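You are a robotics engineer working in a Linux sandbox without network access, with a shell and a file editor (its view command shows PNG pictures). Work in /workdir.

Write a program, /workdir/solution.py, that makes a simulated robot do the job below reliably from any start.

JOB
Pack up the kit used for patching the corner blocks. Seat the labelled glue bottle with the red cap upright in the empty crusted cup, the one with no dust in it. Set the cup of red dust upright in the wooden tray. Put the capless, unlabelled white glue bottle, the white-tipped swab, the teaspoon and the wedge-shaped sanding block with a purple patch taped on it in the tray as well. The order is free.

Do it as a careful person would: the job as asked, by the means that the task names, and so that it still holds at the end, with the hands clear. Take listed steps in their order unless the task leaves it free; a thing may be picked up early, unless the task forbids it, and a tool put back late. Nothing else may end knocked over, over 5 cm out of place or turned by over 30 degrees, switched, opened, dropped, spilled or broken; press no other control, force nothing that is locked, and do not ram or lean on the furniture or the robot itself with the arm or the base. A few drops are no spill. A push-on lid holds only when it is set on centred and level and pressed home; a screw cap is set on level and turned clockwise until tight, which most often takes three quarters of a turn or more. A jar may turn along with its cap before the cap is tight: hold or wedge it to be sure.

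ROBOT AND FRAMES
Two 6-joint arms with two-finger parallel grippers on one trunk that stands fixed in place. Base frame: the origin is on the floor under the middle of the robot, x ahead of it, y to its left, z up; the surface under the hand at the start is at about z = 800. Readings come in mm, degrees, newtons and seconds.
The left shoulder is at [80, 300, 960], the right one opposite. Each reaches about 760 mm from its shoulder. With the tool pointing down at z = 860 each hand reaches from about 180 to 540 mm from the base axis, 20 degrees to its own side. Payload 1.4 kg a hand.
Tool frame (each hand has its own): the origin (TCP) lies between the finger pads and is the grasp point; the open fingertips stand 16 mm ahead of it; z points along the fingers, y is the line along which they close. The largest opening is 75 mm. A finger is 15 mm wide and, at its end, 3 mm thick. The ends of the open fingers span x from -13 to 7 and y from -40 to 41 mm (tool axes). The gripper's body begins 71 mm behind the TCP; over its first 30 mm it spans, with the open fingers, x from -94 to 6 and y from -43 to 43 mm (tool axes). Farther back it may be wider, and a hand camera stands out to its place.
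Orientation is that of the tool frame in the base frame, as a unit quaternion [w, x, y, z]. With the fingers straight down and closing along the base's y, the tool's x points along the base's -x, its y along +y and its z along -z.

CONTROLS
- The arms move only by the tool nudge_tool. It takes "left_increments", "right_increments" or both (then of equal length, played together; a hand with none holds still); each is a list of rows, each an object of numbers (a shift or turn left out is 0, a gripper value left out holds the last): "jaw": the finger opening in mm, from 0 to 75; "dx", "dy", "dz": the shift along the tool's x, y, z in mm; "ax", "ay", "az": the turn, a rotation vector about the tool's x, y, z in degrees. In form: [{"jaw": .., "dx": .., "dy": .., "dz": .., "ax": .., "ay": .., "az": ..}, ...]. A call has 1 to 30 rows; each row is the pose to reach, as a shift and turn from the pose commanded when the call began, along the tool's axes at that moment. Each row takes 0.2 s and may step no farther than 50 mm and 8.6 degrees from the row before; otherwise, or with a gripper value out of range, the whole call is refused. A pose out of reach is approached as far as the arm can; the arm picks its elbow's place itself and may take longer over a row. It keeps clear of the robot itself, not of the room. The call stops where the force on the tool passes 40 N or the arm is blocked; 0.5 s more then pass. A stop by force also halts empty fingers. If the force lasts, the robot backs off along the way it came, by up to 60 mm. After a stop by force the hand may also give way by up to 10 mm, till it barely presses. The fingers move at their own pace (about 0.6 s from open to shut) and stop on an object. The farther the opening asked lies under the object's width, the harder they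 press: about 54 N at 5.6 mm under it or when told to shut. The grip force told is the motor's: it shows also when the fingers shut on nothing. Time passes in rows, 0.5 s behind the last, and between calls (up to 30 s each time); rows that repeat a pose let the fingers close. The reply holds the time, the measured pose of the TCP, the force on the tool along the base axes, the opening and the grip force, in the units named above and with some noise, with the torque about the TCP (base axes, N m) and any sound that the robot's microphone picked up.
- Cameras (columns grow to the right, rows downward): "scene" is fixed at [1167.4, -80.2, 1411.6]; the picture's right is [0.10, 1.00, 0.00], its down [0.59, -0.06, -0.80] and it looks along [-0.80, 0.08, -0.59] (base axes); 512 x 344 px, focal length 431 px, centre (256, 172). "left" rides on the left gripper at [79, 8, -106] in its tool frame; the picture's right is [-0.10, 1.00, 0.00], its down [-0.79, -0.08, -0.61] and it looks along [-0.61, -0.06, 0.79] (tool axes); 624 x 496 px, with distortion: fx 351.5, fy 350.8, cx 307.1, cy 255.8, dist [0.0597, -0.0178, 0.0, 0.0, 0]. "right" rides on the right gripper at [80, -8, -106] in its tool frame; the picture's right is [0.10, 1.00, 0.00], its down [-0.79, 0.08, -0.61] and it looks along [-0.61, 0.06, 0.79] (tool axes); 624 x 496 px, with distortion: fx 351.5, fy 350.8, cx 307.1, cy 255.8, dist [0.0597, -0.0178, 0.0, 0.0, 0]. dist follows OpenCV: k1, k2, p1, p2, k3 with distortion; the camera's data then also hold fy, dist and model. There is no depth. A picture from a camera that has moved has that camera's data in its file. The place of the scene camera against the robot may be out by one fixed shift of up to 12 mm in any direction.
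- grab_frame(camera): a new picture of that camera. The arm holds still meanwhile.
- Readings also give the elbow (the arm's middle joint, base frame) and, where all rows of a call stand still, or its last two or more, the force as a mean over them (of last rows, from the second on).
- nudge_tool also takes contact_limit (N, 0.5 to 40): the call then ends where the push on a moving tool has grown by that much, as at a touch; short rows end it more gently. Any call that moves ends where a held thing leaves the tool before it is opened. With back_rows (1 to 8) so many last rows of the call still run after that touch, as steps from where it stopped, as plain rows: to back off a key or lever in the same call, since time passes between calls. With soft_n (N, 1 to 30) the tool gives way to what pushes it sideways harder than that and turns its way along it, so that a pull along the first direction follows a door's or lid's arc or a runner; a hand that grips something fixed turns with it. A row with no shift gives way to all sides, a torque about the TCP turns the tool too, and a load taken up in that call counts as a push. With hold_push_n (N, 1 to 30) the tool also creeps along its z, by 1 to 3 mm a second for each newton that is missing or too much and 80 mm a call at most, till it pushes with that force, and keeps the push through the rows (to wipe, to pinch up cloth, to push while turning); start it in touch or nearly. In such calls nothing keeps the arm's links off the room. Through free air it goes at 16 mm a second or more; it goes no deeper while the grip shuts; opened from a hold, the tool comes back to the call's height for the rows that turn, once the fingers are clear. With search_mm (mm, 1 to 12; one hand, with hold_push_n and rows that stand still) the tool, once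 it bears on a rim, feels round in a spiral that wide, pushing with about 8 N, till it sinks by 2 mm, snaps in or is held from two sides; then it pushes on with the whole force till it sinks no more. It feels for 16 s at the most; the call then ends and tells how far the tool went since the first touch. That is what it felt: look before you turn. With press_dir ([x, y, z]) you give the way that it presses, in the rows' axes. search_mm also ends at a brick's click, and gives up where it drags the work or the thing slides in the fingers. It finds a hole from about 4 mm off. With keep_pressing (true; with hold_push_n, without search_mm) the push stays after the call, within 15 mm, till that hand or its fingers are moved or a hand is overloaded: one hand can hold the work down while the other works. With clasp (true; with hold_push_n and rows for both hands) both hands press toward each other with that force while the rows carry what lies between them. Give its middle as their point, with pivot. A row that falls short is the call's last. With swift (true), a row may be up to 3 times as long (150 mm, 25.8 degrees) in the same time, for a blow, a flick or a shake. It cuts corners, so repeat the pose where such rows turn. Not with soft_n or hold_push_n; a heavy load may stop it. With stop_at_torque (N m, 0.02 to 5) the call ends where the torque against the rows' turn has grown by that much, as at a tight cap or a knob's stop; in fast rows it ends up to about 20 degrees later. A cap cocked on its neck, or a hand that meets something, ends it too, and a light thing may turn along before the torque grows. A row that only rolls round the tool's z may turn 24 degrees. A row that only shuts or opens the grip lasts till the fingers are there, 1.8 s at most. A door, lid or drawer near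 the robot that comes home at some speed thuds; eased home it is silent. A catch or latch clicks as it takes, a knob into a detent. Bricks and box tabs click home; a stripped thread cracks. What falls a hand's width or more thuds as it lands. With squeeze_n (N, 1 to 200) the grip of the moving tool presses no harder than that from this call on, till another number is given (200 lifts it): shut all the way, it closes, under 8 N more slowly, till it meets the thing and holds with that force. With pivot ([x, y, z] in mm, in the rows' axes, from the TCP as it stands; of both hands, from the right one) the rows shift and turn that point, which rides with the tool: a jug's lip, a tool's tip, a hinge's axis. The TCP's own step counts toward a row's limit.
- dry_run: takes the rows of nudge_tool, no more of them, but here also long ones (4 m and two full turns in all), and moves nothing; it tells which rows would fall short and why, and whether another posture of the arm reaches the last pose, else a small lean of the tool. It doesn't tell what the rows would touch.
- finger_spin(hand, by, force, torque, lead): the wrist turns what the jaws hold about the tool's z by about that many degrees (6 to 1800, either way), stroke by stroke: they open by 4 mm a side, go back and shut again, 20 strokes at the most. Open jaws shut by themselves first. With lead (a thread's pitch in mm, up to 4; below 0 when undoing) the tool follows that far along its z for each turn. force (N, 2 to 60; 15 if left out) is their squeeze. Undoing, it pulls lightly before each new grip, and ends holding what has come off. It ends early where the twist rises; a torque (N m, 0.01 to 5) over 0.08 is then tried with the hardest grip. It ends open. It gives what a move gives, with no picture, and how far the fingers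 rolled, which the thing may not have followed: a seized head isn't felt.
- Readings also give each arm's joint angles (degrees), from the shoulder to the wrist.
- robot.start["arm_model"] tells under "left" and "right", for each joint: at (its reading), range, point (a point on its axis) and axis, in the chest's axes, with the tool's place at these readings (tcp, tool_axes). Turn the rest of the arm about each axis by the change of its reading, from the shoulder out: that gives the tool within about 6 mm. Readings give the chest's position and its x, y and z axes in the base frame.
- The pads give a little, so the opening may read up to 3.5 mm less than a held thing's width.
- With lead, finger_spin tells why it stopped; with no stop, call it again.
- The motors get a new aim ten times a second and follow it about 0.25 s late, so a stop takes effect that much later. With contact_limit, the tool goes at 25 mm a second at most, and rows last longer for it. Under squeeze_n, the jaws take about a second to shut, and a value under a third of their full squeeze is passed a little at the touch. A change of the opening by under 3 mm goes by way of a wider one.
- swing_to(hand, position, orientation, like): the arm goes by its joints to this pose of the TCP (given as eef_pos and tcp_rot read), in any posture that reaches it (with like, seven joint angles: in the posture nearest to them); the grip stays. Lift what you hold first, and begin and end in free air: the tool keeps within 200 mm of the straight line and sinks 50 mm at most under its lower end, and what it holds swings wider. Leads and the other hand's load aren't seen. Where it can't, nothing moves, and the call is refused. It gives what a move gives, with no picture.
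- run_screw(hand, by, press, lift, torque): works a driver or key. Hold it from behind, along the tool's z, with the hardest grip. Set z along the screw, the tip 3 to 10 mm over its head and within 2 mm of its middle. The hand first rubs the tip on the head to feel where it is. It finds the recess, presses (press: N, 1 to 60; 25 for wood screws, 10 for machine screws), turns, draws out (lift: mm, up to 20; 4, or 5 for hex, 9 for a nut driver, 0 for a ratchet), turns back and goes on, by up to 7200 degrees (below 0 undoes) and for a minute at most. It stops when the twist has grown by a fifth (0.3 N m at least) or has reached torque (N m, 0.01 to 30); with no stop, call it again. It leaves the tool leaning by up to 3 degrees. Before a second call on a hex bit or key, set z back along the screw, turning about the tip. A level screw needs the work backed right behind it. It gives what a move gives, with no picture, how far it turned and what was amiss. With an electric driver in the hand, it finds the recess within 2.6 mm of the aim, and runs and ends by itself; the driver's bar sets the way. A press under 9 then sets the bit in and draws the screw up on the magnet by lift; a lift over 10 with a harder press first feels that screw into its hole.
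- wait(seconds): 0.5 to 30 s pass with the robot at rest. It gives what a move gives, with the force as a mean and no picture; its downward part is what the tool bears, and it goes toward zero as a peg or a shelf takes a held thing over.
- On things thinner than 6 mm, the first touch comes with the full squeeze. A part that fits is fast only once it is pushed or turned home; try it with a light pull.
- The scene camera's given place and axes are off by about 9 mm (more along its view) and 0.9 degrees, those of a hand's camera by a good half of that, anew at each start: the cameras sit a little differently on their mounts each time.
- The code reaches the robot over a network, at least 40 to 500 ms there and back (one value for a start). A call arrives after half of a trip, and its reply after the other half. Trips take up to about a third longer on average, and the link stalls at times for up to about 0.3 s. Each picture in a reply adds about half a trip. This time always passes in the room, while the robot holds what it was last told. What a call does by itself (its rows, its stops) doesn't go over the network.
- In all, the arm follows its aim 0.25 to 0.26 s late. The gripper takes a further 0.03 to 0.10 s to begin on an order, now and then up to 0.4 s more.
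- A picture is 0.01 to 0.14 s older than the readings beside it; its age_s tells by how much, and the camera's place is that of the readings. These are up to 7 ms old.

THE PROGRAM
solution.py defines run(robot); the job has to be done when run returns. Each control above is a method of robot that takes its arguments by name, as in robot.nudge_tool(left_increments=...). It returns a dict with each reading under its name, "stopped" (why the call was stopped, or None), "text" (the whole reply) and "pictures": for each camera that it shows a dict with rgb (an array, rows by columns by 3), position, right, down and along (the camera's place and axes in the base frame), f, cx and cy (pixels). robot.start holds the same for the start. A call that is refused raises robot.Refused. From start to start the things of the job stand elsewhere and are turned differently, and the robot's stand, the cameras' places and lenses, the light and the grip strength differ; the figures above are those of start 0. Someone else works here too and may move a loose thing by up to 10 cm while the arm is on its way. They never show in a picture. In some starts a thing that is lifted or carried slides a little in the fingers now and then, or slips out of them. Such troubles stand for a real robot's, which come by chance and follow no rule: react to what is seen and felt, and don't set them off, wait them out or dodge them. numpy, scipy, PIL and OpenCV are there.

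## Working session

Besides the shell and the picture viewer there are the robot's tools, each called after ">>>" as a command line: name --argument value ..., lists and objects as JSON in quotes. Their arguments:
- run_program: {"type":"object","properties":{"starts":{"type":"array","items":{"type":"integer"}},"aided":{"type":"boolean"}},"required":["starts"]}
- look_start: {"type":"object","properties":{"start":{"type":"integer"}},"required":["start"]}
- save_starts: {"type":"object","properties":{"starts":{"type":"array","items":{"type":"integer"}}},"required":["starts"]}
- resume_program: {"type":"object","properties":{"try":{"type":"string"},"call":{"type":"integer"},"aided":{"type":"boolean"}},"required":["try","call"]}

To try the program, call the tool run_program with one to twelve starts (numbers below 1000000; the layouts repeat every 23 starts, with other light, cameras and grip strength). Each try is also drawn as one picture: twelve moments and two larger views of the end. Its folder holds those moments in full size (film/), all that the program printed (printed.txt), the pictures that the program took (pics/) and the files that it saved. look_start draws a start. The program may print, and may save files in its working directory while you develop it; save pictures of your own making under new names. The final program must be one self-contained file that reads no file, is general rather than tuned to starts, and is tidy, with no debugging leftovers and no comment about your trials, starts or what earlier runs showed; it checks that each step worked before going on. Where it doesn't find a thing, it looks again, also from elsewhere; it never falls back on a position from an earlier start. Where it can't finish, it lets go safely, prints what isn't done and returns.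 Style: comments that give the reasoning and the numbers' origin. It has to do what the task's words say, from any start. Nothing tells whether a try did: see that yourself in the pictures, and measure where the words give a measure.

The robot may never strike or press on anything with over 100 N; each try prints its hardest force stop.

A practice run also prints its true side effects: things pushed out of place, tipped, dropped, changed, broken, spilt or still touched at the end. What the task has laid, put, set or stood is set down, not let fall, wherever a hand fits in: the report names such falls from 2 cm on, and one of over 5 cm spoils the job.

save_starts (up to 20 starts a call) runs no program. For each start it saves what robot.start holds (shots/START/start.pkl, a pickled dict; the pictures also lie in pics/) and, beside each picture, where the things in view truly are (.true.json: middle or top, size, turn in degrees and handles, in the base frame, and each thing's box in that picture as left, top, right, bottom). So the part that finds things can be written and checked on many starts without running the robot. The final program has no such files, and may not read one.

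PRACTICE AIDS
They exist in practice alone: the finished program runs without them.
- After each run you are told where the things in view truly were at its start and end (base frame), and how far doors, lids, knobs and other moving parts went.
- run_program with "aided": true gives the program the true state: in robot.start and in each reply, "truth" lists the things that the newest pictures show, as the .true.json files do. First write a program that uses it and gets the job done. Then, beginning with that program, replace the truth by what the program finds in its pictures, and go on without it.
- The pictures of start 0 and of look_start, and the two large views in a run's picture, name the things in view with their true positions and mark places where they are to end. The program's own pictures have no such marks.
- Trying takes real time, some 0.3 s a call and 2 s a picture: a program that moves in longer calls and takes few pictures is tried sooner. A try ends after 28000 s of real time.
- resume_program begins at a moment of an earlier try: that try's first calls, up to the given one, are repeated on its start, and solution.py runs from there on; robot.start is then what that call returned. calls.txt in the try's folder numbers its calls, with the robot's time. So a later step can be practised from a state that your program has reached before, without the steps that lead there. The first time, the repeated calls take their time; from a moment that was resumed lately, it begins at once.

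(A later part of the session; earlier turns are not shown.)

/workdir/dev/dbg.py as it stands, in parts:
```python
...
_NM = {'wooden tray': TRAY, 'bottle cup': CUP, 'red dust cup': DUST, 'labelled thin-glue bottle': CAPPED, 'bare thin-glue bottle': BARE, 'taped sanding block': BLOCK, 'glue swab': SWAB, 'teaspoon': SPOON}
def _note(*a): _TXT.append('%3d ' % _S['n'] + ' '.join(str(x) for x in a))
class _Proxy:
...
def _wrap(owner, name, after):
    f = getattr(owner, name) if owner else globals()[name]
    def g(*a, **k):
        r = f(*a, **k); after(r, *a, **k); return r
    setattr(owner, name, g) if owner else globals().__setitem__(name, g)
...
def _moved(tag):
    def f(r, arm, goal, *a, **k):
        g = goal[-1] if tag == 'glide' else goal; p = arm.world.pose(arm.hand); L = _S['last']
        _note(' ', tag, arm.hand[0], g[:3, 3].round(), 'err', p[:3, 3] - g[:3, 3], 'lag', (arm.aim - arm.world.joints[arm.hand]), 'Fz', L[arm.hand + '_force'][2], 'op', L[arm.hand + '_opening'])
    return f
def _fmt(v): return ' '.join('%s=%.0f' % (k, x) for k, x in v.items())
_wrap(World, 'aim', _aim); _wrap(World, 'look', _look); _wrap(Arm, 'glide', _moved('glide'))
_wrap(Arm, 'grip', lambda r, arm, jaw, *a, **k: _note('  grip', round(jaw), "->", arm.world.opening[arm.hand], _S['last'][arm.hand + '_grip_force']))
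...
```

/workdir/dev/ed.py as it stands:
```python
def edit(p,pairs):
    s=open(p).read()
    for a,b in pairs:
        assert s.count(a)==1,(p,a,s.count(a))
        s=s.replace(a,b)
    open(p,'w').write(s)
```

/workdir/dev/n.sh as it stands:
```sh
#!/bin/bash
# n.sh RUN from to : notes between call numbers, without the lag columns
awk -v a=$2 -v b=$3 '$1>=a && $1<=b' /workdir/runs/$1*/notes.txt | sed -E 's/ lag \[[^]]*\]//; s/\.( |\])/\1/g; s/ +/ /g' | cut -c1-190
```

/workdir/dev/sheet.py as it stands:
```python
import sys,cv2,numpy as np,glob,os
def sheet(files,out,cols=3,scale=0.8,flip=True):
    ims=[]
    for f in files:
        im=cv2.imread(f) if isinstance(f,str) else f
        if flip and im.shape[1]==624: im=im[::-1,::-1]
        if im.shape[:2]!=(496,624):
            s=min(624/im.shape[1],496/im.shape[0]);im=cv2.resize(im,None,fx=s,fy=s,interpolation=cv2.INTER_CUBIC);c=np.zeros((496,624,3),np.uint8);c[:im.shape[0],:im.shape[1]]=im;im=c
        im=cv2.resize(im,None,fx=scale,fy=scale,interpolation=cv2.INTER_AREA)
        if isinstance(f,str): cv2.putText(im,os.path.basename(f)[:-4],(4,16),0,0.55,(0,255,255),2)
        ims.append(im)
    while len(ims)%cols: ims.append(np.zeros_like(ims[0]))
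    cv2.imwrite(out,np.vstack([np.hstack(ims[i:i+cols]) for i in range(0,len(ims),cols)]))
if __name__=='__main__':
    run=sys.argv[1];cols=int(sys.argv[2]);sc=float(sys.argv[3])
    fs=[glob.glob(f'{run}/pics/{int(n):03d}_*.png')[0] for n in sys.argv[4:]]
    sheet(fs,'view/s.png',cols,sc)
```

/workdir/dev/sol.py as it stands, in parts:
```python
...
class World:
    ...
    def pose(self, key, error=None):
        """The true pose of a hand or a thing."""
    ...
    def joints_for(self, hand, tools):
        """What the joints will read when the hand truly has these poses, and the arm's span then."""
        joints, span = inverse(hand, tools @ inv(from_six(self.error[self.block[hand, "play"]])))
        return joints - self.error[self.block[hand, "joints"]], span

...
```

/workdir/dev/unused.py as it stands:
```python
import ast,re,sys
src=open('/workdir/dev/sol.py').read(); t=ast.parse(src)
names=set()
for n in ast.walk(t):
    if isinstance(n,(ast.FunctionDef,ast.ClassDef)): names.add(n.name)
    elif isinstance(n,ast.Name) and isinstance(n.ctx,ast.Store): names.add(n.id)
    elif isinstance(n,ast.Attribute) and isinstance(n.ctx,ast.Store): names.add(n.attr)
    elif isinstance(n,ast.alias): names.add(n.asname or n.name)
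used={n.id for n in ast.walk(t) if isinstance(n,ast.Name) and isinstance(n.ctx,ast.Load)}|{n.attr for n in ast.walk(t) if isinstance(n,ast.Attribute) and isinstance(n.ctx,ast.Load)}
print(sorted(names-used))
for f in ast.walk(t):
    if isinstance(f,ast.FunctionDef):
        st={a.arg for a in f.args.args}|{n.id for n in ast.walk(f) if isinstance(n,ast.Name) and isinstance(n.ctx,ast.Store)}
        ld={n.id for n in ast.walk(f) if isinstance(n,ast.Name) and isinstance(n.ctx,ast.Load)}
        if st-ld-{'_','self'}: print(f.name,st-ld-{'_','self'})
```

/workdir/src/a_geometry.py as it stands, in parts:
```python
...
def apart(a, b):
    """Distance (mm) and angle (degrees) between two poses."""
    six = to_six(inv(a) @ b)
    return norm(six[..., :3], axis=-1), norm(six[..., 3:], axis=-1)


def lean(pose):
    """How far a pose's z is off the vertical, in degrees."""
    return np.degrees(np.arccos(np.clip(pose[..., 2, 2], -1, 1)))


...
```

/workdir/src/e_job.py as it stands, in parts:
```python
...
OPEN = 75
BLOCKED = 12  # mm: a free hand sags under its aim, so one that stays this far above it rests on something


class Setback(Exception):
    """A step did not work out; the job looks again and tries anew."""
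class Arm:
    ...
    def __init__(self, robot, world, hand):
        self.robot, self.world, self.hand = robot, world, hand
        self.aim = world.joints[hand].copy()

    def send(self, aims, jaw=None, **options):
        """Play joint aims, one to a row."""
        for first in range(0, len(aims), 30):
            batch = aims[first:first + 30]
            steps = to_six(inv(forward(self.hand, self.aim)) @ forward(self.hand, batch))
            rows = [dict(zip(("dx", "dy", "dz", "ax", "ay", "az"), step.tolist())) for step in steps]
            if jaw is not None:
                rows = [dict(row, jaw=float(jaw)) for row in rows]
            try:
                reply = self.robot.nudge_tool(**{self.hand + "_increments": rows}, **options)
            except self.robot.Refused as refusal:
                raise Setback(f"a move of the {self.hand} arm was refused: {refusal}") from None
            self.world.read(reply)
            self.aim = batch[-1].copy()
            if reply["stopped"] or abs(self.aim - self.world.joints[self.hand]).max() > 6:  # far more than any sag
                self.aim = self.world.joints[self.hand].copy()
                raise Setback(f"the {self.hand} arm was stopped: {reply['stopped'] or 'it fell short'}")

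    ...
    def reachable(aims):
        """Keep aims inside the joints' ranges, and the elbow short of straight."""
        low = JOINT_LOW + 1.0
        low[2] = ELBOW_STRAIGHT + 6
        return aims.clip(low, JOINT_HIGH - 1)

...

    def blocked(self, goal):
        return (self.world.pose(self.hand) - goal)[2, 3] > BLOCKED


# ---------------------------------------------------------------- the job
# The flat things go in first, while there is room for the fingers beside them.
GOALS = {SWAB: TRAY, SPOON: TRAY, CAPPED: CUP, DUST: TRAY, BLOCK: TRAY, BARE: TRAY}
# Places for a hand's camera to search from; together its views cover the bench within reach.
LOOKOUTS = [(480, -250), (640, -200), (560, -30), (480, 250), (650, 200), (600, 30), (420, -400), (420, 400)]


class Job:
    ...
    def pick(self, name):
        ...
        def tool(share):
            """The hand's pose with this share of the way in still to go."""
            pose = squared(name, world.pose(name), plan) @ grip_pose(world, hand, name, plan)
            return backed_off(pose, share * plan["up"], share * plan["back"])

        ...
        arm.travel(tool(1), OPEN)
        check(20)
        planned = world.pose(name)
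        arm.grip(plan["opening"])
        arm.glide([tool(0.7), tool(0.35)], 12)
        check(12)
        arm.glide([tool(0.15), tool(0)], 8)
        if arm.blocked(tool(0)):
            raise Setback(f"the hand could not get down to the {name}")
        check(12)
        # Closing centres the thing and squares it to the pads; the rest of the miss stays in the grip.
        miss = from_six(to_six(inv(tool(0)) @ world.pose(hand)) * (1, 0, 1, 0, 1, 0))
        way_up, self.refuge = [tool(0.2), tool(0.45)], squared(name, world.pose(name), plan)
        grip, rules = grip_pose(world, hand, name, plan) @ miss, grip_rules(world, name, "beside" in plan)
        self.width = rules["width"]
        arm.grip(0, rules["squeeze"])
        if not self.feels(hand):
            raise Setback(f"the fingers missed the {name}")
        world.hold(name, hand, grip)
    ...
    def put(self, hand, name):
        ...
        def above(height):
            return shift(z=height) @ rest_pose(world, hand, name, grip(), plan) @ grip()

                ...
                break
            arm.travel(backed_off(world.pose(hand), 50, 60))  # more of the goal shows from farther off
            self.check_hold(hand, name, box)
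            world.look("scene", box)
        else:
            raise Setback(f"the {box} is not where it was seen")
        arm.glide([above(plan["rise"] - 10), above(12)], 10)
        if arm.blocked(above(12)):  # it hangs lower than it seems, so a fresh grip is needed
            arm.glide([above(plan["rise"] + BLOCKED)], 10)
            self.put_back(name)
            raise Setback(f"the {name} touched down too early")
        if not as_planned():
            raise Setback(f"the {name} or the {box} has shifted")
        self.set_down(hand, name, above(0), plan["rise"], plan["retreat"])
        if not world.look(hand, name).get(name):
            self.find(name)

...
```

```bash
cd /workdir && grep -n "lean(" dev/*.py | cut -c1-80; awk '$1>=72 && $1<=84' runs/009_start18/notes.txt | cut -c1-200; echo; awk '$1>=71 && $1<=84' runs/011_start38/notes.txt | cut -c1-200
```

```text
dev/dbg.py:10:        s.r = robot; s.Refused = robot.Refused; s.start = s.clean(
dev/dbg.py:11:    def clean(s, name, k, r):
dev/dbg.py:21:            _S['n'] += 1; return s.clean(name, k, getattr(s.r, nam
dev/dbg.py:36:            if n in w.holder: e += '(dz%.0f tilt %.0f vs %s)' % (c
dev/drop.py:10:        s.r = robot; s.Refused = robot.Refused; s.start = s.clean
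dev/drop.py:11:    def clean(s, name, k, r):
dev/drop.py:21:            _S['n'] += 1; return s.clean(name, k, getattr(s.r, na
dev/drop.py:36:            if n in w.holder: e += '(dz%.0f tilt %.0f vs %s)' % (
dev/sol.py:75:def lean(pose):
 72   glide r [ 174. -545. 1030.] err [ 0.4 -1.7  1.1] lag [-0.4 -0.5 -0.4  0.3 -0.1  0. ] Fz -2.8 op 75.1
 73   glide l [452. 101. 990.] err [ 0.   0.2 -1.2] lag [-0.4  0.3 -0.2  0.   0.2  0.1] Fz -1.4 op 75.1
 74 look l corr 12.6 2.2 T0.76/15 C0.63/18 D0.66/19 L0.69/16 K0.52/16 W0.69/15 S0.73/14
 74 PICK l dust cup 3.6 along=-8 height=57 tilt=59 opening=21 roll=2 pitch=-3 turn=23 over=-0 rise=69 retreat=41 u=35 v=-43 skew=0 heading=2 flip=-1 up=78 back=40
 75   glide l [641. -36. 935.] err [1.1 1.2 3.4] lag [-0.4  0.7  0.2 -0.4  0.7  0.3] Fz -1.3 op 75.1
 76 look l corr 2.3 0.4 C0.62/18 D0.61/19 L0.58/17
 77   grip 21 -> 20.7 0.0
 78   glide l [664. -47. 884.] err [-0.9  0.9  1.1] lag [ 0.2  1.2 -1.1  0.4 -0.1  0.3] Fz 0.4 op 20.7
 79 look l corr 3.4 0.3 C0.57/18 D0.55/19 L0.41/16
 80   glide l [677. -53. 857.] err [ 2.2 -1.1 10.2] lag [ 0.1  2.3 -2.5  2.3 -0.1 -0.3] Fz 0.9 op 20.7
 81 look l corr 0.8 0.1 C0.67/18 D0.69/19 L0.00/17
 82   grip 0 -> 4.9 31.5
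 83   glide l [641. -37. 935.] err [-0.9  2.2 -8.3] lag [-0.4 -1.3  0.7 -0.5  0.5 -0.2] Fz -0.3 op 4.7
 84 look l corr 0.8 0.4 C0.57/18 D*0.65/18(dz0 tilt 1 vs 1) L0.55/17
 84 REST l dust cup 0.8 roll=0 pitch=-3 turn=25 over=-0 rise=67 retreat=15 u=35 v=-52

 71   glide r [ 174. -545. 1030.] err [ 0.2 -0.4 -0.4] lag [-0.2 -0.5  0.1  0.4  0.1 -0.1] Fz -0.5 op 75.1
 72   glide l [478. 163. 990.] err [-0.4 -0.7  0.1] lag [-0.3  0.2  0.4 -0.4  0.2 -0.1] Fz 1.8 op 75.1
 73 look l corr 7.9 2.3 T0.71/9 D0.52/12 B0.74/11 K0.70/13 W0.71/8 S0.74/9
 73 PICK l dust cup 3.6 along=-8 height=58 tilt=62 opening=21 roll=-2 pitch=-1 turn=48 over=0 rise=62 retreat=32 u=34 v=-37 skew=0 heading=16 flip=1 up=70 back=40
 74   glide l [710. 110. 928.] err [-2.6 -1.7 -1. ] lag [-0.   1.1 -1.1 -0.5  0.5  0.2] Fz -1.2 op 75.1
 75 look l corr 2.6 0.3 D0.52/10
 76   grip 21 -> 20.8 0.0
 77   glide l [735. 110. 883.] err [-0.8  1.3 -1.5] lag [ 0.1  0.7 -0.6 -0.  -0.1  0.3] Fz -0.2 op 20.8
 78 look l corr 2.7 0.1 D0.63/11
 79   glide l [750. 109. 858.] err [ 0.6 -0.   8. ] lag [ 0.2  1.7 -1.2  0.7 -0.2  0.4] Fz 2.2 op 20.8
 80 look l corr 1.0 0.0 D0.64/12
 81   grip 0 -> 5.1 30.7
 82   glide l [733. 109. 890.] err [-0.2 -0.2 -7. ] lag [-0.2 -1.4  0.7 -0.3  0.3 -0.1] Fz -1.7 op 5.1
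 83 look l corr 0.4 0.0 D*0.62/17(dz0 tilt 2 vs 2)
 83 REST l dust cup 0.6 roll=0 pitch=-2 turn=50 over=1 rise=63 retreat=20 u=34 v=-51
 84   glide l [546. -57. 937.] err [-0.5  1.7 -3.7] lag [-0.3  0.8 -1.2 -0.2  0.7 -0.6] Fz -1.3 op 5.1
```

```bash
cd /workdir && cat > /tmp/tidy2.py <<'E'
import sys; sys.path.insert(0,'/workdir/dev')
from ed import edit
edit('src/a_geometry.py',[('''def lean(pose):
    """How far a pose's z is off the vertical, in degrees."""
    return np.degrees(np.arccos(np.clip(pose[..., 2, 2], -1, 1)))


''','')])
for f in ('dev/dbg.py','dev/drop.py'):
    edit(f,[("def _note(*a)","def lean(pose): return np.degrees(np.arccos(np.clip(pose[..., 2, 2], -1, 1)))\ndef _note(*a)")])
edit('src/e_job.py',[
('''BLOCKED = 12  # mm: a free hand sags under its aim, so one that stays this far above it rests on something
''',''),
('''        self.aim = world.joints[hand].copy()
''','''        self.aim = world.joints[hand].copy()
        self.support = 0  # the upward force on the hand at the end of its last move
'''),
('''            self.aim = batch[-1].copy()
''','''            self.aim, self.support = batch[-1].copy(), reply[self.hand + "_force"][2]
'''),
('''    def blocked(self, goal):
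        return (self.world.pose(self.hand) - goal)[2, 3] > BLOCKED
''','''    def blocked(self, goal):
        """Whether the hand rests on something. The soft arm presses with about 0.6 N for each
        millimetre that it is held back; friction alone may feign the force or the gap, but not both."""
        return (self.world.pose(self.hand) - goal)[2, 3] > 12 and self.support > 7

    def settle(self, goal):
        """Make up for what is left of a move, since the joints rub harder at full stretch."""
        if apart(self.world.pose(self.hand), goal)[0] > 5:
            left = self.world.joints_for(self.hand, goal)[0] - self.world.joints[self.hand]
            self.send(self.reachable(self.aim + np.outer((0.4, 0.8), left)))
'''),
('''            raise Setback(f"the hand could not get down to the {name}")
''','''            raise Setback(f"the hand could not get down to the {name}")
        arm.settle(tool(0))
'''),
('''above(plan["rise"] + BLOCKED)''','''above(plan["rise"] + 20)'''),
])
for f in ('dev/dbg.py','dev/drop.py'):
    edit(f,[("_wrap(World, 'aim', _aim);","_wrap(Arm, 'settle', _moved('settle')); _wrap(World, 'aim', _aim);")])
E
python3 /tmp/tidy2.py && python3 build.py dbg && python3 dev/unused.py && timeout 500 python3 dev/t_dry.py 2>&1 | tail -5
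```

```text
['_', '__init__', 'run']
18 [(15, 'C', 'L', 18, 'r'), (34, 'L', 'W', 36, 'r'), (42, 'B', '-', 50, 'l')] 1003 498 680 10
19 [(15, 'C', 'L', 17, 'r'), (41, 'B', 'D', 62, 'l'), (46, 'B', '-', 87, 'l')] 1006 496 693 9
20 [(16, 'C', 'L', 18, 'r'), (38, 'L', 'S', 46, 'r'), (48, 'B', '-', 84, 'l')] 997 495 708 7
21 [(16, 'C', 'L', 18, 'r'), (32, 'B', 'K', 45, 'l'), (33, 'L', 'S', 37, 'r')] 1006 490 693 7
22 [(15, 'C', 'L', 17, 'r'), (33, 'L', 'W', 39, 'r'), (34, 'L', 'S', 85, 'r')] 1010 494 694 8
```

>>> run_program --starts '[62,63,64,65,66,67,68,69,70,71]' --aided true

```text
start 62: the program ran to its end; ended at 437 s after 140 calls; force stops 0; side effects: none; picture: runs/015_start62/film.png
truly, at the start (base frame, mm): labelled thin-glue bottle middle [547.0, -355.0, 852.0], turned -27.0 degrees; bottle cup top [640.0, -132.0, 803.0], turned -90.0 degrees; taped sanding block middle [612.0, 227.0, 818.0], turned 142.0 degrees; wooden tray top [470.0, -30.0, 808.0], turned -92.0 degrees; red dust cup middle [654.0, 5.0, 832.0], turned 47.0 degrees; bare thin-glue bottle middle [479.0, 213.0, 852.0], turned 26.0 degrees; teaspoon middle [427.0, -173.0, 807.0], turned -177.0 degrees; glue swab middle [466.0, -220.0, 804.0], turned 0.0 degrees; nozzle cap middle [547.0, -355.0, 895.0], turned -27.0 degrees; wooden tray middle [470.0, -30.0, 825.0], turned -90.0 degrees; corner block middle [788.0, 206.0, 819.0], turned -142.0 degrees; corner block middle [812.0, 239.0, 819.0], turned 171.0 degrees; corner block middle [785.0, 87.0, 822.0], turned 75.0 degrees
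truly, at the end (base frame, mm): labelled thin-glue bottle middle [636.0, -132.0, 856.0], turned -7.0 degrees; bottle cup top [640.0, -132.0, 803.0], turned -90.0 degrees; taped sanding block middle [480.0, 7.0, 826.0], turned 87.0 degrees; wooden tray top [470.0, -30.0, 808.0], turned -92.0 degrees; red dust cup middle [505.0, -80.0, 840.0], turned 86.0 degrees; bare thin-glue bottle middle [514.0, 25.0, 860.0], turned 50.0 degrees; teaspoon middle [439.0, -21.0, 815.0], turned -87.0 degrees; glue swab middle [415.0, -33.0, 812.0], turned 96.0 degrees
truly, parts that move: sander lever turns from 0 (shut) to 9 (open) degrees: -0 at the start, -0 to -0 on the way, -0 at the end; sander pad turns from 0 (shut) to 360 (open) degrees: 0 at the start, 0 to 0 on the way, 0 at the end

start 63: the program ran to its end; ended at 457 s after 140 calls; force stops 0; side effects: none; picture: runs/015_start63/film.png
truly, at the start (base frame, mm): labelled thin-glue bottle middle [507.0, -348.0, 852.0], turned 25.0 degrees; bottle cup top [590.0, -132.0, 803.0], turned -90.0 degrees; taped sanding block middle [545.0, 275.0, 818.0], turned 120.0 degrees; wooden tray top [420.0, -30.0, 808.0], turned -92.0 degrees; red dust cup middle [584.0, 98.0, 832.0], turned 128.0 degrees; bare thin-glue bottle middle [401.0, 143.0, 852.0], turned 173.0 degrees; teaspoon middle [454.0, -286.0, 807.0], turned 177.0 degrees; glue swab middle [381.0, -192.0, 804.0], turned 16.0 degrees; nozzle cap middle [507.0, -348.0, 895.0], turned 25.0 degrees; wooden tray middle [420.0, -30.0, 825.0], turned -90.0 degrees; corner block middle [738.0, 206.0, 819.0], turned -142.0 degrees; corner block middle [762.0, 239.0, 819.0], turned 171.0 degrees; sander hose middle [698.0, -631.0,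 821.0]
truly, at the end (base frame, mm): labelled thin-glue bottle middle [592.0, -130.0, 856.0], turned 53.0 degrees; bottle cup top [590.0, -132.0, 803.0], turned -90.0 degrees; taped sanding block middle [434.0, 12.0, 826.0], turned 81.0 degrees; wooden tray top [420.0, -30.0, 808.0], turned -92.0 degrees; red dust cup middle [453.0, -79.0, 840.0], turned 162.0 degrees; bare thin-glue bottle middle [471.0, 17.0, 860.0], turned -173.0 degrees; teaspoon middle [393.0, -23.0, 815.0], turned -88.0 degrees; glue swab middle [360.0, -40.0, 812.0], turned 97.0 degrees
truly, parts that move: sander lever turns from 0 (shut) to 9 (open) degrees: -0 at the start, -0 to -0 on the way, -0 at the end; sander pad turns from 0 (shut) to 360 (open) degrees: 0 at the start, 0 to 0 on the way, 0 at the end

start 64: the program ran to its end; ended at 688 s after 215 calls; force stops 0; side effects: none; picture: runs/015_start64/film.png
truly, at the start (base frame, mm): labelled thin-glue bottle middle [605.0, -203.0, 852.0], turned 132.0 degrees; bottle cup top [690.0, -132.0, 803.0], turned -90.0 degrees; taped sanding block middle [663.0, 156.0, 818.0], turned -44.0 degrees; wooden tray top [520.0, -30.0, 808.0], turned -92.0 degrees; red dust cup middle [715.0, -16.0, 832.0], turned 132.0 degrees; bare thin-glue bottle middle [443.0, 193.0, 852.0], turned -163.0 degrees; teaspoon middle [452.0, -405.0, 807.0], turned 145.0 degrees; glue swab middle [483.0, -199.0, 804.0], turned 166.0 degrees; nozzle cap middle [605.0, -203.0, 895.0], turned 132.0 degrees; wooden tray middle [520.0, -30.0, 825.0], turned -90.0 degrees; bottle cup middle [690.0, -130.0, 831.0], turned -90.0 degrees
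truly, at the end (base frame, mm): labelled thin-glue bottle middle [687.0, -132.0, 856.0], turned 137.0 degrees; bottle cup top [690.0, -132.0, 803.0], turned -90.0 degrees; taped sanding block middle [531.0, 16.0, 826.0], turned -75.0 degrees; wooden tray top [520.0, -30.0, 808.0], turned -92.0 degrees; red dust cup middle [550.0, -83.0, 840.0], turned -173.0 degrees; bare thin-glue bottle middle [568.0, 29.0, 860.0], turned -125.0 degrees; teaspoon middle [495.0, -17.0, 815.0], turned -87.0 degrees; glue swab middle [471.0, -32.0, 812.0], turned -83.0 degrees
truly, parts that move: sander lever turns from 0 (shut) to 9 (open) degrees: -0 at the start, -0 to -0 on the way, -0 at the end; sander pad turns from 0 (shut) to 360 (open) degrees: 0 at the start, 0 to 0 on the way, 0 at the end
84 Setback: the dust cup is not where it was seen.
96 Setback: the dust cup is not where it was seen.
108 Setback: the dust cup is not where it was seen.
120 Setback: the dust cup is not where it was seen.
132 Setback: the dust cup is not where it was seen.

start 65: the program ran to its end; ended at 448 s after 142 calls; force stops 0; side effects: none; picture: runs/015_start65/film.png
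truly, at the start (base frame, mm): labelled thin-glue bottle middle [687.0, -226.0, 852.0], turned 173.0 degrees; bottle cup top [690.0, -132.0, 803.0], turned -90.0 degrees; taped sanding block middle [530.0, 236.0, 818.0], turned 179.0 degrees; wooden tray top [520.0, -30.0, 808.0], turned -92.0 degrees; red dust cup middle [672.0, 158.0, 832.0], turned 118.0 degrees; bare thin-glue bottle middle [503.0, 112.0, 852.0], turned 102.0 degrees; teaspoon middle [527.0, -388.0, 807.0], turned 36.0 degrees; glue swab middle [478.0, -196.0, 804.0], turned -14.0 degrees; nozzle cap middle [687.0, -226.0, 895.0], turned 173.0 degrees; wooden tray middle [520.0, -30.0, 825.0], turned -90.0 degrees; bottle cup middle [690.0, -130.0, 831.0], turned -90.0 degrees
truly, at the end (base frame, mm): labelled thin-glue bottle middle [688.0, -131.0, 856.0], turned -179.0 degrees; bottle cup top [690.0, -132.0, 803.0], turned -90.0 degrees; taped sanding block middle [535.0, 11.0, 826.0], turned 94.0 degrees; wooden tray top [520.0, -30.0, 808.0], turned -92.0 degrees; red dust cup middle [556.0, -81.0, 840.0], turned 110.0 degrees; bare thin-glue bottle middle [571.0, 29.0, 860.0], turned 176.0 degrees; teaspoon middle [499.0, -17.0, 815.0], turned 98.0 degrees; glue swab middle [471.0, -28.0, 812.0], turned 96.0 degrees
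truly, parts that move: sander lever turns from 0 (shut) to 9 (open) degrees: -0 at the start, -0 to -0 on the way, -0 at the end; sander pad turns from 0 (shut) to 360 (open) degrees: 0 at the start, 0 to 0 on the way, 0 at the end

start 66: the program ran to its end; ended at 438 s after 150 calls; force stops 0; side effects: none; picture: runs/015_start66/film.png
truly, at the start (base frame, mm): labelled thin-glue bottle middle [487.0, -173.0, 852.0], turned 130.0 degrees; bottle cup top [640.0, -32.0, 803.0], turned -90.0 degrees; taped sanding block middle [486.0, 325.0, 818.0], turned -91.0 degrees; wooden tray top [470.0, 70.0, 808.0], turned -92.0 degrees; red dust cup middle [665.0, 189.0, 832.0], turned -136.0 degrees; bare thin-glue bottle middle [378.0, 221.0, 852.0], turned -34.0 degrees; teaspoon middle [484.0, -249.0, 807.0], turned -174.0 degrees; glue swab middle [483.0, -104.0, 804.0], turned -167.0 degrees; nozzle cap middle [487.0, -173.0, 895.0], turned 130.0 degrees; wooden tray middle [470.0, 70.0, 825.0], turned -90.0 degrees; bottle cup middle [640.0, -30.0, 831.0], turned -90.0 degrees; corner block middle [788.0, 306.0, 819.0], turned -142.0 degrees; corner block middle [785.0, 187.0, 822.0], turned 75.0 degrees; corner block middle [812.0, 339.0, 819.0], turned 171.0 degrees; sander hose middle [748.0, -531.0, 821.0]; corner block middle [817.0, 227.0, 826.0], turned 127.0 degrees
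truly, at the end (base frame, mm): labelled thin-glue bottle middle [633.0, -33.0, 856.0], turned 140.0 degrees; bottle cup top [640.0, -32.0, 803.0], turned -90.0 degrees; taped sanding block middle [484.0, 113.0, 826.0], turned -75.0 degrees; wooden tray top [471.0, 70.0, 808.0], turned -92.0 degrees; red dust cup middle [508.0, 30.0, 840.0], turned -140.0 degrees; bare thin-glue bottle middle [518.0, 128.0, 860.0], turned 14.0 degrees; teaspoon middle [446.0, 77.0, 815.0], turned -87.0 degrees; glue swab middle [420.0, 68.0, 812.0], turned -85.0 degrees
truly, parts that move: sander lever turns from 0 (shut) to 9 (open) degrees: -0 at the start, -0 to -0 on the way, -0 at the end; sander pad turns from 0 (shut) to 360 (open) degrees: 0 at the start, 0 to 0 on the way, 0 at the end
32 Setback: the teaspoon is not where it was seen.

start 67: the program ran to its end; ended at 397 s after 141 calls; force stops 0; side effects: none; picture: runs/015_start67/film.png
truly, at the start (base frame, mm): labelled thin-glue bottle middle [514.0, -280.0, 852.0], turned -176.0 degrees; taped sanding block middle [498.0, 322.0, 818.0], turned -75.0 degrees; wooden tray top [420.0, 20.0, 808.0], turned -92.0 degrees; red dust cup middle [558.0, 183.0, 832.0], turned 166.0 degrees; bare thin-glue bottle middle [412.0, 229.0, 852.0], turned 171.0 degrees; teaspoon middle [412.0, -277.0, 807.0], turned -36.0 degrees; glue swab middle [422.0, -151.0, 804.0], turned 23.0 degrees; wooden tray middle [420.0, 20.0, 825.0], turned -90.0 degrees; nozzle cap middle [514.0, -280.0, 895.0], turned -176.0 degrees; corner block middle [738.0, 256.0, 819.0], turned -142.0 degrees; corner block middle [762.0, 289.0, 819.0], turned 171.0 degrees; sander hose middle [698.0, -581.0, 821.0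]; corner block middle [735.0, 137.0, 822.0], turned 75.0 degrees; corner block middle [767.0, 177.0, 826.0], turned 127.0 degrees; corner block middle [798.0, 255.0, 822.0], turned -102.0 degrees; bottle cup middle [590.0, -80.0, 831.0], turned -90.0 degrees
truly, at the end (base frame, mm): labelled thin-glue bottle middle [587.0, -80.0, 856.0], turned -161.0 degrees; bottle cup top [590.0, -82.0, 803.0], turned -90.0 degrees; taped sanding block middle [437.0, 51.0, 826.0], turned -67.0 degrees; wooden tray top [420.0, 20.0, 808.0], turned -92.0 degrees; red dust cup middle [452.0, -31.0, 840.0], turned 104.0 degrees; bare thin-glue bottle middle [461.0, 76.0, 860.0], turned -144.0 degrees; teaspoon middle [389.0, 28.0, 815.0], turned 94.0 degrees; glue swab middle [366.0, 15.0, 812.0], turned 94.0 degrees
truly, parts that move: sander lever turns from 0 (shut) to 9 (open) degrees: -0 at the start, -0 to -0 on the way, -0 at the end; sander pad turns from 0 (shut) to 360 (open) degrees: 0 at the start, 0 to 0 on the way, 0 at the end

start 68: the program ran to its end; ended at 458 s after 141 calls; force stops 0; side effects: none; picture: runs/015_start68/film.png
truly, at the start (base frame, mm): labelled thin-glue bottle middle [512.0, -149.0, 852.0], turned -130.0 degrees; bottle cup top [640.0, -82.0, 803.0], turned -90.0 degrees; taped sanding block middle [633.0, 232.0, 818.0], turned -166.0 degrees; wooden tray top [470.0, 20.0, 808.0], turned -92.0 degrees; red dust cup middle [638.0, 52.0, 832.0], turned -71.0 degrees; bare thin-glue bottle middle [476.0, 257.0, 852.0], turned 40.0 degrees; teaspoon middle [480.0, -330.0, 807.0], turned 124.0 degrees; glue swab middle [484.0, -218.0, 804.0], turned 19.0 degrees; nozzle cap middle [512.0, -149.0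, 895.0], turned -130.0 degrees; wooden tray middle [470.0, 20.0, 825.0], turned -90.0 degrees; bottle cup middle [640.0, -80.0, 831.0], turned -90.0 degrees; corner block middle [788.0, 256.0, 819.0], turned -142.0 degrees; corner block middle [812.0, 289.0, 819.0], turned 171.0 degrees; corner block middle [785.0, 137.0, 822.0], turned 75.0 degrees; corner block middle [817.0, 177.0, 826.0], turned 127.0 degrees
truly, at the end (base frame, mm): labelled thin-glue bottle middle [637.0, -81.0, 856.0], turned -128.0 degrees; bottle cup top [640.0, -82.0, 803.0], turned -90.0 degrees; taped sanding block middle [486.0, 61.0, 826.0], turned 108.0 degrees; wooden tray top [470.0, 20.0, 808.0], turned -92.0 degrees; red dust cup middle [512.0, -35.0, 840.0], turned -54.0 degrees; bare thin-glue bottle middle [518.0, 79.0, 860.0], turned 89.0 degrees; teaspoon middle [445.0, 33.0, 815.0], turned -88.0 degrees; glue swab middle [419.0, 21.0, 812.0], turned 96.0 degrees
truly, parts that move: sander lever turns from 0 (shut) to 9 (open) degrees: -0 at the start, -0 to -0 on the way, -0 at the end; sander pad turns from 0 (shut) to 360 (open) degrees: 0 at the start, 0 to 0 on the way, 0 at the end

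start 69: the program ran to its end; ended at 458 s after 156 calls; force stops 0; side effects: none; picture: runs/015_start69/film.png
truly, at the start (base frame, mm): labelled thin-glue bottle middle [603.0, -251.0, 852.0], turned 167.0 degrees; taped sanding block middle [599.0, 236.0, 818.0], turned 110.0 degrees; wooden tray top [520.0, 20.0, 808.0], turned -92.0 degrees; red dust cup middle [752.0, 88.0, 832.0], turned -97.0 degrees; bare thin-glue bottle middle [502.0, 193.0, 852.0], turned -34.0 degrees; teaspoon middle [471.0, -130.0, 807.0], turned 7.0 degrees; glue swab middle [484.0, -178.0, 804.0], turned -1.0 degrees; nozzle cap middle [603.0, -251.0, 895.0], turned 167.0 degrees; wooden tray middle [520.0, 20.0, 825.0], turned -90.0 degrees; bottle cup middle [690.0, -80.0, 831.0], turned -90.0 degrees
truly, at the end (base frame, mm): labelled thin-glue bottle middle [686.0, -83.0, 856.0], turned 178.0 degrees; bottle cup top [690.0, -82.0, 803.0], turned -90.0 degrees; taped sanding block middle [541.0, 68.0, 826.0], turned 90.0 degrees; wooden tray top [522.0, 21.0, 808.0], turned -92.0 degrees; red dust cup middle [559.0, -27.0, 840.0], turned -75.0 degrees; bare thin-glue bottle middle [578.0, 81.0, 860.0], turned -8.0 degrees; teaspoon middle [500.0, 30.0, 815.0], turned 97.0 degrees; glue swab middle [472.0, 19.0, 812.0], turned 96.0 degrees
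truly, parts that move: sander lever turns from 0 (shut) to 9 (open) degrees: -0 at the start, -0 to -0 on the way, -0 at the end; sander pad turns from 0 (shut) to 360 (open) degrees: 0 at the start, 0 to 0 on the way, 0 at the end
84 Setback: the left arm was stopped: stopped in row 10 (left hand): the held thing left the tool; the commanded pose is now the measured one.

start 70: the program ran to its end; ended at 491 s after 157 calls; force stops 0; side effects: none; picture: runs/015_start70/film.png
truly, at the start (base frame, mm): labelled thin-glue bottle middle [533.0, -230.0, 852.0], turned 160.0 degrees; bottle cup top [640.0, -132.0, 803.0], turned -90.0 degrees; taped sanding block middle [631.0, 136.0, 818.0], turned -57.0 degrees; wooden tray top [470.0, -30.0, 808.0], turned -92.0 degrees; red dust cup middle [657.0, -6.0, 832.0], turned 15.0 degrees; bare thin-glue bottle middle [384.0, 174.0, 852.0], turned -40.0 degrees; teaspoon middle [557.0, -358.0, 807.0], turned -93.0 degrees; glue swab middle [416.0, -194.0, 803.0], turned 156.0 degrees; nozzle cap middle [533.0, -230.0, 895.0], turned 160.0 degrees; wooden tray middle [470.0, -30.0, 825.0], turned -90.0 degrees; bottle cup middle [640.0, -130.0, 831.0], turned -90.0 degrees; corner block middle [788.0, 206.0, 819.0], turned -142.0 degrees; corner block middle [785.0, 87.0, 822.0], turned 75.0 degrees; sander lever middle [827.0, -176.0, 909.0], turned to -0.0 degrees (shut 0.0, open 9.0)
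truly, at the end (base frame, mm): labelled thin-glue bottle middle [642.0, -132.0, 856.0], turned 168.0 degrees; bottle cup top [640.0, -132.0, 803.0], turned -90.0 degrees; taped sanding block middle [483.0, 7.0, 826.0], turned -77.0 degrees; wooden tray top [470.0, -30.0, 808.0], turned -92.0 degrees; red dust cup middle [497.0, -79.0, 840.0], turned -17.0 degrees; bare thin-glue bottle middle [512.0, 26.0, 860.0], turned 9.0 degrees; teaspoon middle [444.0, -19.0, 815.0], turned -87.0 degrees; glue swab middle [419.0, -35.0, 812.0], turned -84.0 degrees
truly, parts that move: sander lever turns from 0 (shut) to 9 (open) degrees: -0 at the start, -0 to -0 on the way, -0 at the end; sander pad turns from 0 (shut) to 360 (open) degrees: 0 at the start, 0 to 0 on the way, 0 at the end
40 Setback: the right arm was stopped: stopped in row 8 (right hand): the held thing left the tool; the commanded pose is now the measured one.

start 71: the program ran to its end; ended at 419 s after 144 calls; force stops 0; side effects: none; picture: runs/015_start71/film.png
truly, at the start (base frame, mm): labelled thin-glue bottle middle [589.0, -285.0, 852.0], turned 139.0 degrees; taped sanding block middle [708.0, 164.0, 818.0], turned -165.0 degrees; wooden tray top [520.0, 20.0, 808.0], turned -92.0 degrees; red dust cup middle [697.0, 46.0, 832.0], turned -44.0 degrees; bare thin-glue bottle middle [585.0, 259.0, 852.0], turned -126.0 degrees; teaspoon middle [456.0, -331.0, 807.0], turned -180.0 degrees; glue swab middle [545.0, -191.0, 804.0], turned -21.0 degrees; nozzle cap middle [589.0, -285.0, 895.0], turned 139.0 degrees; wooden tray middle [520.0, 20.0, 825.0], turned -90.0 degrees; bottle cup middle [690.0, -80.0, 831.0], turned -90.0 degrees
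truly, at the end (base frame, mm): labelled thin-glue bottle middle [690.0, -82.0, 856.0], turned 161.0 degrees; bottle cup top [690.0, -82.0, 803.0], turned -90.0 degrees; taped sanding block middle [537.0, 53.0, 826.0], turned 105.0 degrees; wooden tray top [520.0, 20.0, 808.0], turned -92.0 degrees; red dust cup middle [554.0, -38.0, 840.0], turned -91.0 degrees; bare thin-glue bottle middle [568.0, 79.0, 860.0], turned -116.0 degrees; teaspoon middle [499.0, 32.0, 815.0], turned -86.0 degrees; glue swab middle [471.0, 17.0, 812.0], turned 97.0 degrees
truly, parts that move: sander lever turns from 0 (shut) to 9 (open) degrees: -0 at the start, -0 to -0 on the way, -0 at the end; sander pad turns from 0 (shut) to 360 (open) degrees: 0 at the start, 0 to 0 on the way, 0 at the end
```

```bash
cd /workdir; dev/n.sh 015_start64 73 97; echo ...; dev/n.sh 015_start64 178 200; echo ......; dev/n.sh 015_start69 72 100; echo ......; dev/n.sh 015_start70 28 52
```

```text
 74 glide r [ 174 -545 1030] err [-1 -0.3 -0 ] Fz 2.6 op 74.7
 75 glide l [452 99 990] err [-1.3 2.1 -1.9] Fz -3.9 op 75.0
 76 look l corr 16.1 1.6 T0.76/15 C0.61/20 D0.65/19 L0.66/18 K0.68/18 W0.70/14 S0.73/13
 76 PICK l dust cup 3.1 along=-7 height=57 tilt=61 opening=20 roll=0 pitch=-2 turn=31 over=0 rise=72 retreat=18 u=33 v=-43 skew=0 heading=3 flip=-0 up=73 back=41
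 77 glide l [644 -40 930] err [-1.4 0.1 0.2] Fz -0.5 op 75.0
 78 look l corr 3.7 0.5 C0.57/19 D0.57/20 L0.54/18
 79 grip 20 -> 20.1 0.0
 80 glide l [667 -51 883] err [-1.5 -0.1 1.3] Fz -0.3 op 20.1
 81 look l corr 3.1 0.3 C0.64/19 D0.64/19 L0.38/18
 82 glide l [681 -57 857] err [ 1 -1.2 8.8] Fz 1.4 op 20.1
 83 settle l [681 -57 857] err [ 2.9 -2 7.2] Fz 2.9 op 20.1
 84 look l corr 0.7 0.1 L0.35/18
 84 PRINT Setback: the dust cup is not where it was seen.
 85 grip 20 -> 20.1 0.2
 86 glide l [665 -51 934] err [-0.5 -0.3 -3.7] Fz 0.2 op 20.1
 87 glide l [451 99 990] err [-0 0.6 0.2] Fz -4.8 op 75.0
 88 look l corr 0.9 0.3 T0.76/15 C0.63/19 D0.64/18 K0.68/18 W0.71/14 S0.73/13
 88 PICK l dust cup 3.4 along=-8 height=58 tilt=62 opening=22 roll=0 pitch=-1 turn=23 over=0 rise=68 retreat=37 u=31 v=-36 skew=0 heading=4 flip=-1 up=71 back=31
 89 glide l [652 -45 928] err [-1.5 1 0.9] Fz -1.5 op 75.0
 90 look l corr 1.6 0.2 C0.59/19 D0.59/18 L0.57/18
 91 grip 22 -> 22.3 0.0
 92 glide l [670 -54 882] err [-1.6 1.2 -0.1] Fz 0.3 op 22.3
 93 look l corr 1.3 0.3 C0.61/19 D0.61/18 L0.37/18
 94 glide l [680 -58 857] err [ 1.3 -0.7 7.7] Fz 0.4 op 22.6
 95 settle l [680 -58 857] err [ 2.4 -0.5 6.2] Fz 2.0 op 22.3
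 96 look l corr 0.4 0.1 L0.38/18
 96 PRINT Setback: the dust cup is not where it was seen.
 97 grip 22 -> 22.3 0.0
...
178 look l corr 1.5 0.1 T0.76/14 C0.62/19 L0.65/19 B0.50/16 K0.66/13 W0.62/14 S0.70/13
179 glide l [ 174 545 1030] err [ 1.3 -1.8 1.1] Fz -2.7 op 75.0
180 glide r [415 -96 990] err [-1 1.1 -1.7] Fz -4.5 op 74.7
181 look r corr 1.0 0.5 T0.75/15 C0.67/20 D0.61/16 L0.60/20 B0.57/17 K0.68/14 W0.64/14 S0.71/13
182 glide r [ 174 -545 1030] err [-0.7 0.4 1 ] Fz -4.1 op 74.7
183 look s corr 4.2 0.2 T0.70 C0.67 D0.75/15 L0.55/20 B0.70/16 K0.55/14 W0.00/14 S0.45/13
184 glide l [450 96 990] err [-0.8 0.6 0.6] Fz -2.4 op 75.0
185 look l corr 1.0 0.5 T0.74/15 C0.61/20 D0.62/16 B0.65/16 K0.70/14 W0.69/14 S0.72/13
185 PICK l dust cup 5.6 along=-8 height=59 tilt=64 opening=23 roll=1 pitch=-0 turn=47 over=0 rise=56 retreat=15 u=29 v=-44 skew=0 heading=-11 flip=1 up=67 back=70
185 PICK r dust cup 1.5 along=0 height=56 tilt=57 opening=26 roll=0 pitch=-2 turn=59 over=-1 rise=60 retreat=11 u=33 v=-42 skew=0 heading=-1 flip=0 up=72 back=37
186 glide l [ 174 545 1030] err [-1.2 -0.1 -2.1] Fz -2.5 op 75.0
188 glide r [652 -16 928] err [ 0.8 -1.3 2.1] Fz 1.0 op 74.7
189 look r corr 2.6 0.3 D0.53/16
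190 grip 26 -> 25.7 0.2
191 glide r [674 -7 881] err [-0.1 -0.9 0.6] Fz -0.3 op 25.7
192 look r corr 0.6 0.3 D0.58/16
193 glide r [686 -2 856] err [0.9 0.7 1.5] Fz -0.1 op 25.7
193 settle r [686 -2 856] err [0.9 0.7 1.5] Fz -0.1 op 25.7
194 look r corr 1.1 0.1 D0.68/16
195 grip 0 -> 8.1 35.0
196 glide r [671 -8 889] err [ -5.5 -1 -12.7] Fz -0.9 op 6.2
197 look r corr 0.1 0.0 D*0.56/15(dz2 tilt 2 vs 2)
197 REST r dust cup 0.1 roll=-0 pitch=0 turn=61 over=-1 rise=64 retreat=18 u=33 v=-52
198 glide r [509 -91 930] err [-1.8 -2.1 -4.2] Fz -1.7 op 5.6
199 look r corr 0.9 0.4 T0.68/15 D*0.56/17(dz-1 tilt 1 vs 6) K0.64/14 W0.77/14 S0.52/13
200 glide r [509 -93 878] err [-2.3 -0.3 -3.3] Fz 1.2 op 5.6
......
 72 look l corr 14.2 2.6 T0.70/2 D0.55/3 B0.64/2 K0.69/1 W0.71/4 S0.58/4
 72 PICK l dust cup 3.1 along=-8 height=58 tilt=60 opening=20 roll=-0 pitch=1 turn=52 over=-1 rise=84 retreat=27 u=33 v=-50 skew=0 heading=2 flip=1 up=69 back=31
 73 glide l [722 133 926] err [-1.1 0.6 -0.7] Fz -0.5 op 75.0
 74 look l corr 4.8 0.7 D0.58/4
 75 grip 20 -> 20.2 0.0
 76 glide l [740 129 882] err [1.1 1.5 1.8] Fz -0.2 op 20.2
 77 look l corr 1.3 0.2 D0.62/4
 78 glide l [751 126 858] err [ 1.9 -2.8 6.9] Fz 0.7 op 20.2
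 79 settle l [751 126 858] err [ 2.6 -1.4 4.4] Fz 0.8 op 20.2
 80 look l corr 0.0 0.1 D0.59/3
 81 grip 0 -> 6.9 42.6
 82 glide l [737 130 889] err [ -1.9 1 -10.6] Fz -0.9 op 6.9
 83 look l corr 0.2 0.0 D*0.60/2(dz-1 tilt 4 vs 3)
 83 REST l dust cup 0.4 roll=-0 pitch=-1 turn=44 over=-1 rise=63 retreat=17 u=31 v=-44
 84 !! stopped in row 10 (left hand): the held thing left the tool; the commanded pose is now the measured one stopped in row 10 (left hand): the held thing left the tool; the commanded pose
 84 PRINT Setback: the left arm was stopped: stopped in row 10 (left hand): the held thing left the tool; the commanded pose is now the measured one.
 84 stand dust cup [660 83 800] [0]
 85 grip 11 -> 11.0 0.1
 86 glide l [474 150 990] err [ 1.5 2.9 -1.3] Fz -4.2 op 75.0
 87 look l corr 1.7 0.4 T0.74/3 C0.61/4 D0.54/5 B0.65/3 K0.71/3 W0.70/4 S0.58/2
 87 PICK l dust cup 1.2 along=-2 height=57 tilt=49 opening=26 roll=-1 pitch=0 turn=43 over=-0 rise=69 retreat=16 u=31 v=-46 skew=0 heading=11 flip=1 up=66 back=37
 88 glide l [677 161 922] err [ 2.3 2.1 -1.8] Fz -0.2 op 75.0
 89 stand dust cup [714 127 800] [0]
 89 RELOCATE dust cup
 89 look l corr 0.1 0.1 D0.52/6
 90 grip 26 -> 26.5 0.0
 91 glide l [702 161 880] err [2.7 2.9 0.9] Fz 0.2 op 26.5
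 92 look l corr 0.5 0.1 D0.56/7
 93 glide l [714 161 857] err [ 1 1.8 -0.2] Fz -1.1 op 26.5
 93 settle l [714 161 857] err [ 1 1.8 -0.2] Fz -1.1 op 26.5
 94 look l corr 0.6 0.1 D0.64/6
 95 grip 0 -> 6.7 38.8
 96 glide l [697 162 886] err [ -1.7 2.2 -11.7] Fz -0.7 op 6.7
 97 look l corr 0.1 0.0 D*0.61/2(dz-0 tilt 3 vs 3)
 97 REST l dust cup 0.0 roll=0 pitch=0 turn=54 over=-1 rise=62 retreat=14 u=32 v=-49
 98 glide l [541 6 927] err [ 1.2 4.1 -5.9] Fz 2.2 op 6.7
 99 look l corr 3.6 0.9 T0.72/4 C0.46/6 D*0.66/4(dz-1 tilt 2 vs 1) K0.63/5
100 glide l [540 7 877] err [ 0.2 3.3 -5.2] Fz 2.4 op 6.4
......
 28 glide r [ 455 -338 990] err [-0.7 -0.5 -1.6] Fz -2.3 op 74.9
 29 look r corr 1.8 0.5 C0.64/8 D0.67/8 L0.65/7 S0.65/10
 29 PICK r teaspoon 0.8 along=7 height=2 tilt=-1 opening=35 roll=9 pitch=1 turn=27 over=1 rise=58 retreat=19 u=-23 v=11 skew=0 heading=-8 flip=1 up=53 back=16
 30 glide r [ 562 -372 871] err [0.2 0.3 1 ] Fz -1.7 op 74.9
 31 look r corr 2.5 0.3 S0.66/9
 32 grip 35 -> 35.0 0.0
 33 glide r [ 559 -362 837] err [-3.3 0.2 -4.1] Fz -0.9 op 35.0
 34 look r corr 2.4 0.5 S0.64/10
 35 glide r [ 559 -355 818] err [-0.2 0.2 -0.1] Fz 1.1 op 35.0
 35 settle r [ 559 -355 818] err [-0.2 0.2 -0.1] Fz 1.1 op 35.0
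 36 look r corr 1.2 0.3 S0.66/10
 37 grip 0 -> 5.3 23.7
 38 glide r [ 559 -362 842] err [-2 0.9 -6.4] Fz -1.6 op 5.3
 39 look r corr 0.0 0.0 S*0.60/8(dz-1 tilt 1 vs 4)
 39 REST r teaspoon 0.1 roll=7 pitch=0 turn=22 over=1 rise=62 retreat=15 u=-24 v=14
 40 !! stopped in row 8 (right hand): the held thing left the tool; the commanded pose is now the measured one stopped in row 8 (right hand): the held thing left the tool; the commanded pose
 40 PRINT Setback: the right arm was stopped: stopped in row 8 (right hand): the held thing left the tool; the commanded pose is now the measured one.
 40 stand teaspoon [ 502 -329 800] [0]
 41 grip 11 -> 10.9 0.2
 42 glide r [ 502 -358 956] err [-0.1 -1 -4.8] Fz -2.0 op 10.9
 43 glide r [ 392 -322 990] err [-0.1 -0.4 -3.6] Fz 0.9 op 74.9
 44 look r corr 1.7 0.2 T0.77/8 C0.69/9 D0.73/10 L0.56/8 S0.68/11
 44 PICK r teaspoon 0.1 along=4 height=2 tilt=6 opening=36 roll=3 pitch=0 turn=12 over=1 rise=60 retreat=19 u=-24 v=15 skew=0 heading=-3 flip=0 up=71 back=26
 45 glide r [ 536 -368 890] err [-1.3 0.1 -3.9] Fz -2.2 op 74.9
 46 look r corr 1.5 0.6 L0.74/8 S0.65/11
 47 grip 36 -> 36.0 0.1
 48 glide r [ 536 -352 844] err [-0.8 -1.3 -5.4] Fz 1.5 op 36.0
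 49 look r corr 2.1 0.3 S0.66/11
 50 glide r [ 537 -343 819] err [-0.2 -0.2 -1.8] Fz 2.8 op 36.0
 50 settle r [ 537 -343 819] err [-0.2 -0.2 -1.8] Fz 2.8 op 36.0
 51 look r corr 0.4 0.1 S0.66/11
 52 grip 0 -> 5.3 24.2
```

```bash
cd /workdir && cat dev/show.py; python3 dev/show.py 015_start64 2 0.9 81 84 93 194
```

```text
import sys,glob,os,cv2,pickle
sys.path.insert(0,'/workdir/dev')
from sheet import sheet
from u import run_dir,pic_files
# show.py RUN cols scale n n n ...   (n: overlay of that call; rN: raw picture)
run=run_dir(sys.argv[1]);PF=pic_files(run,pickle.load(open(run+'/log.pkl','rb')))
sheet([PF[int(n[1:])] if n[0]=='r' else f'{run}/o{int(n):03d}.jpg' for n in sys.argv[4:]],'/workdir/view/s.png',int(sys.argv[2]),float(sys.argv[3]))
```

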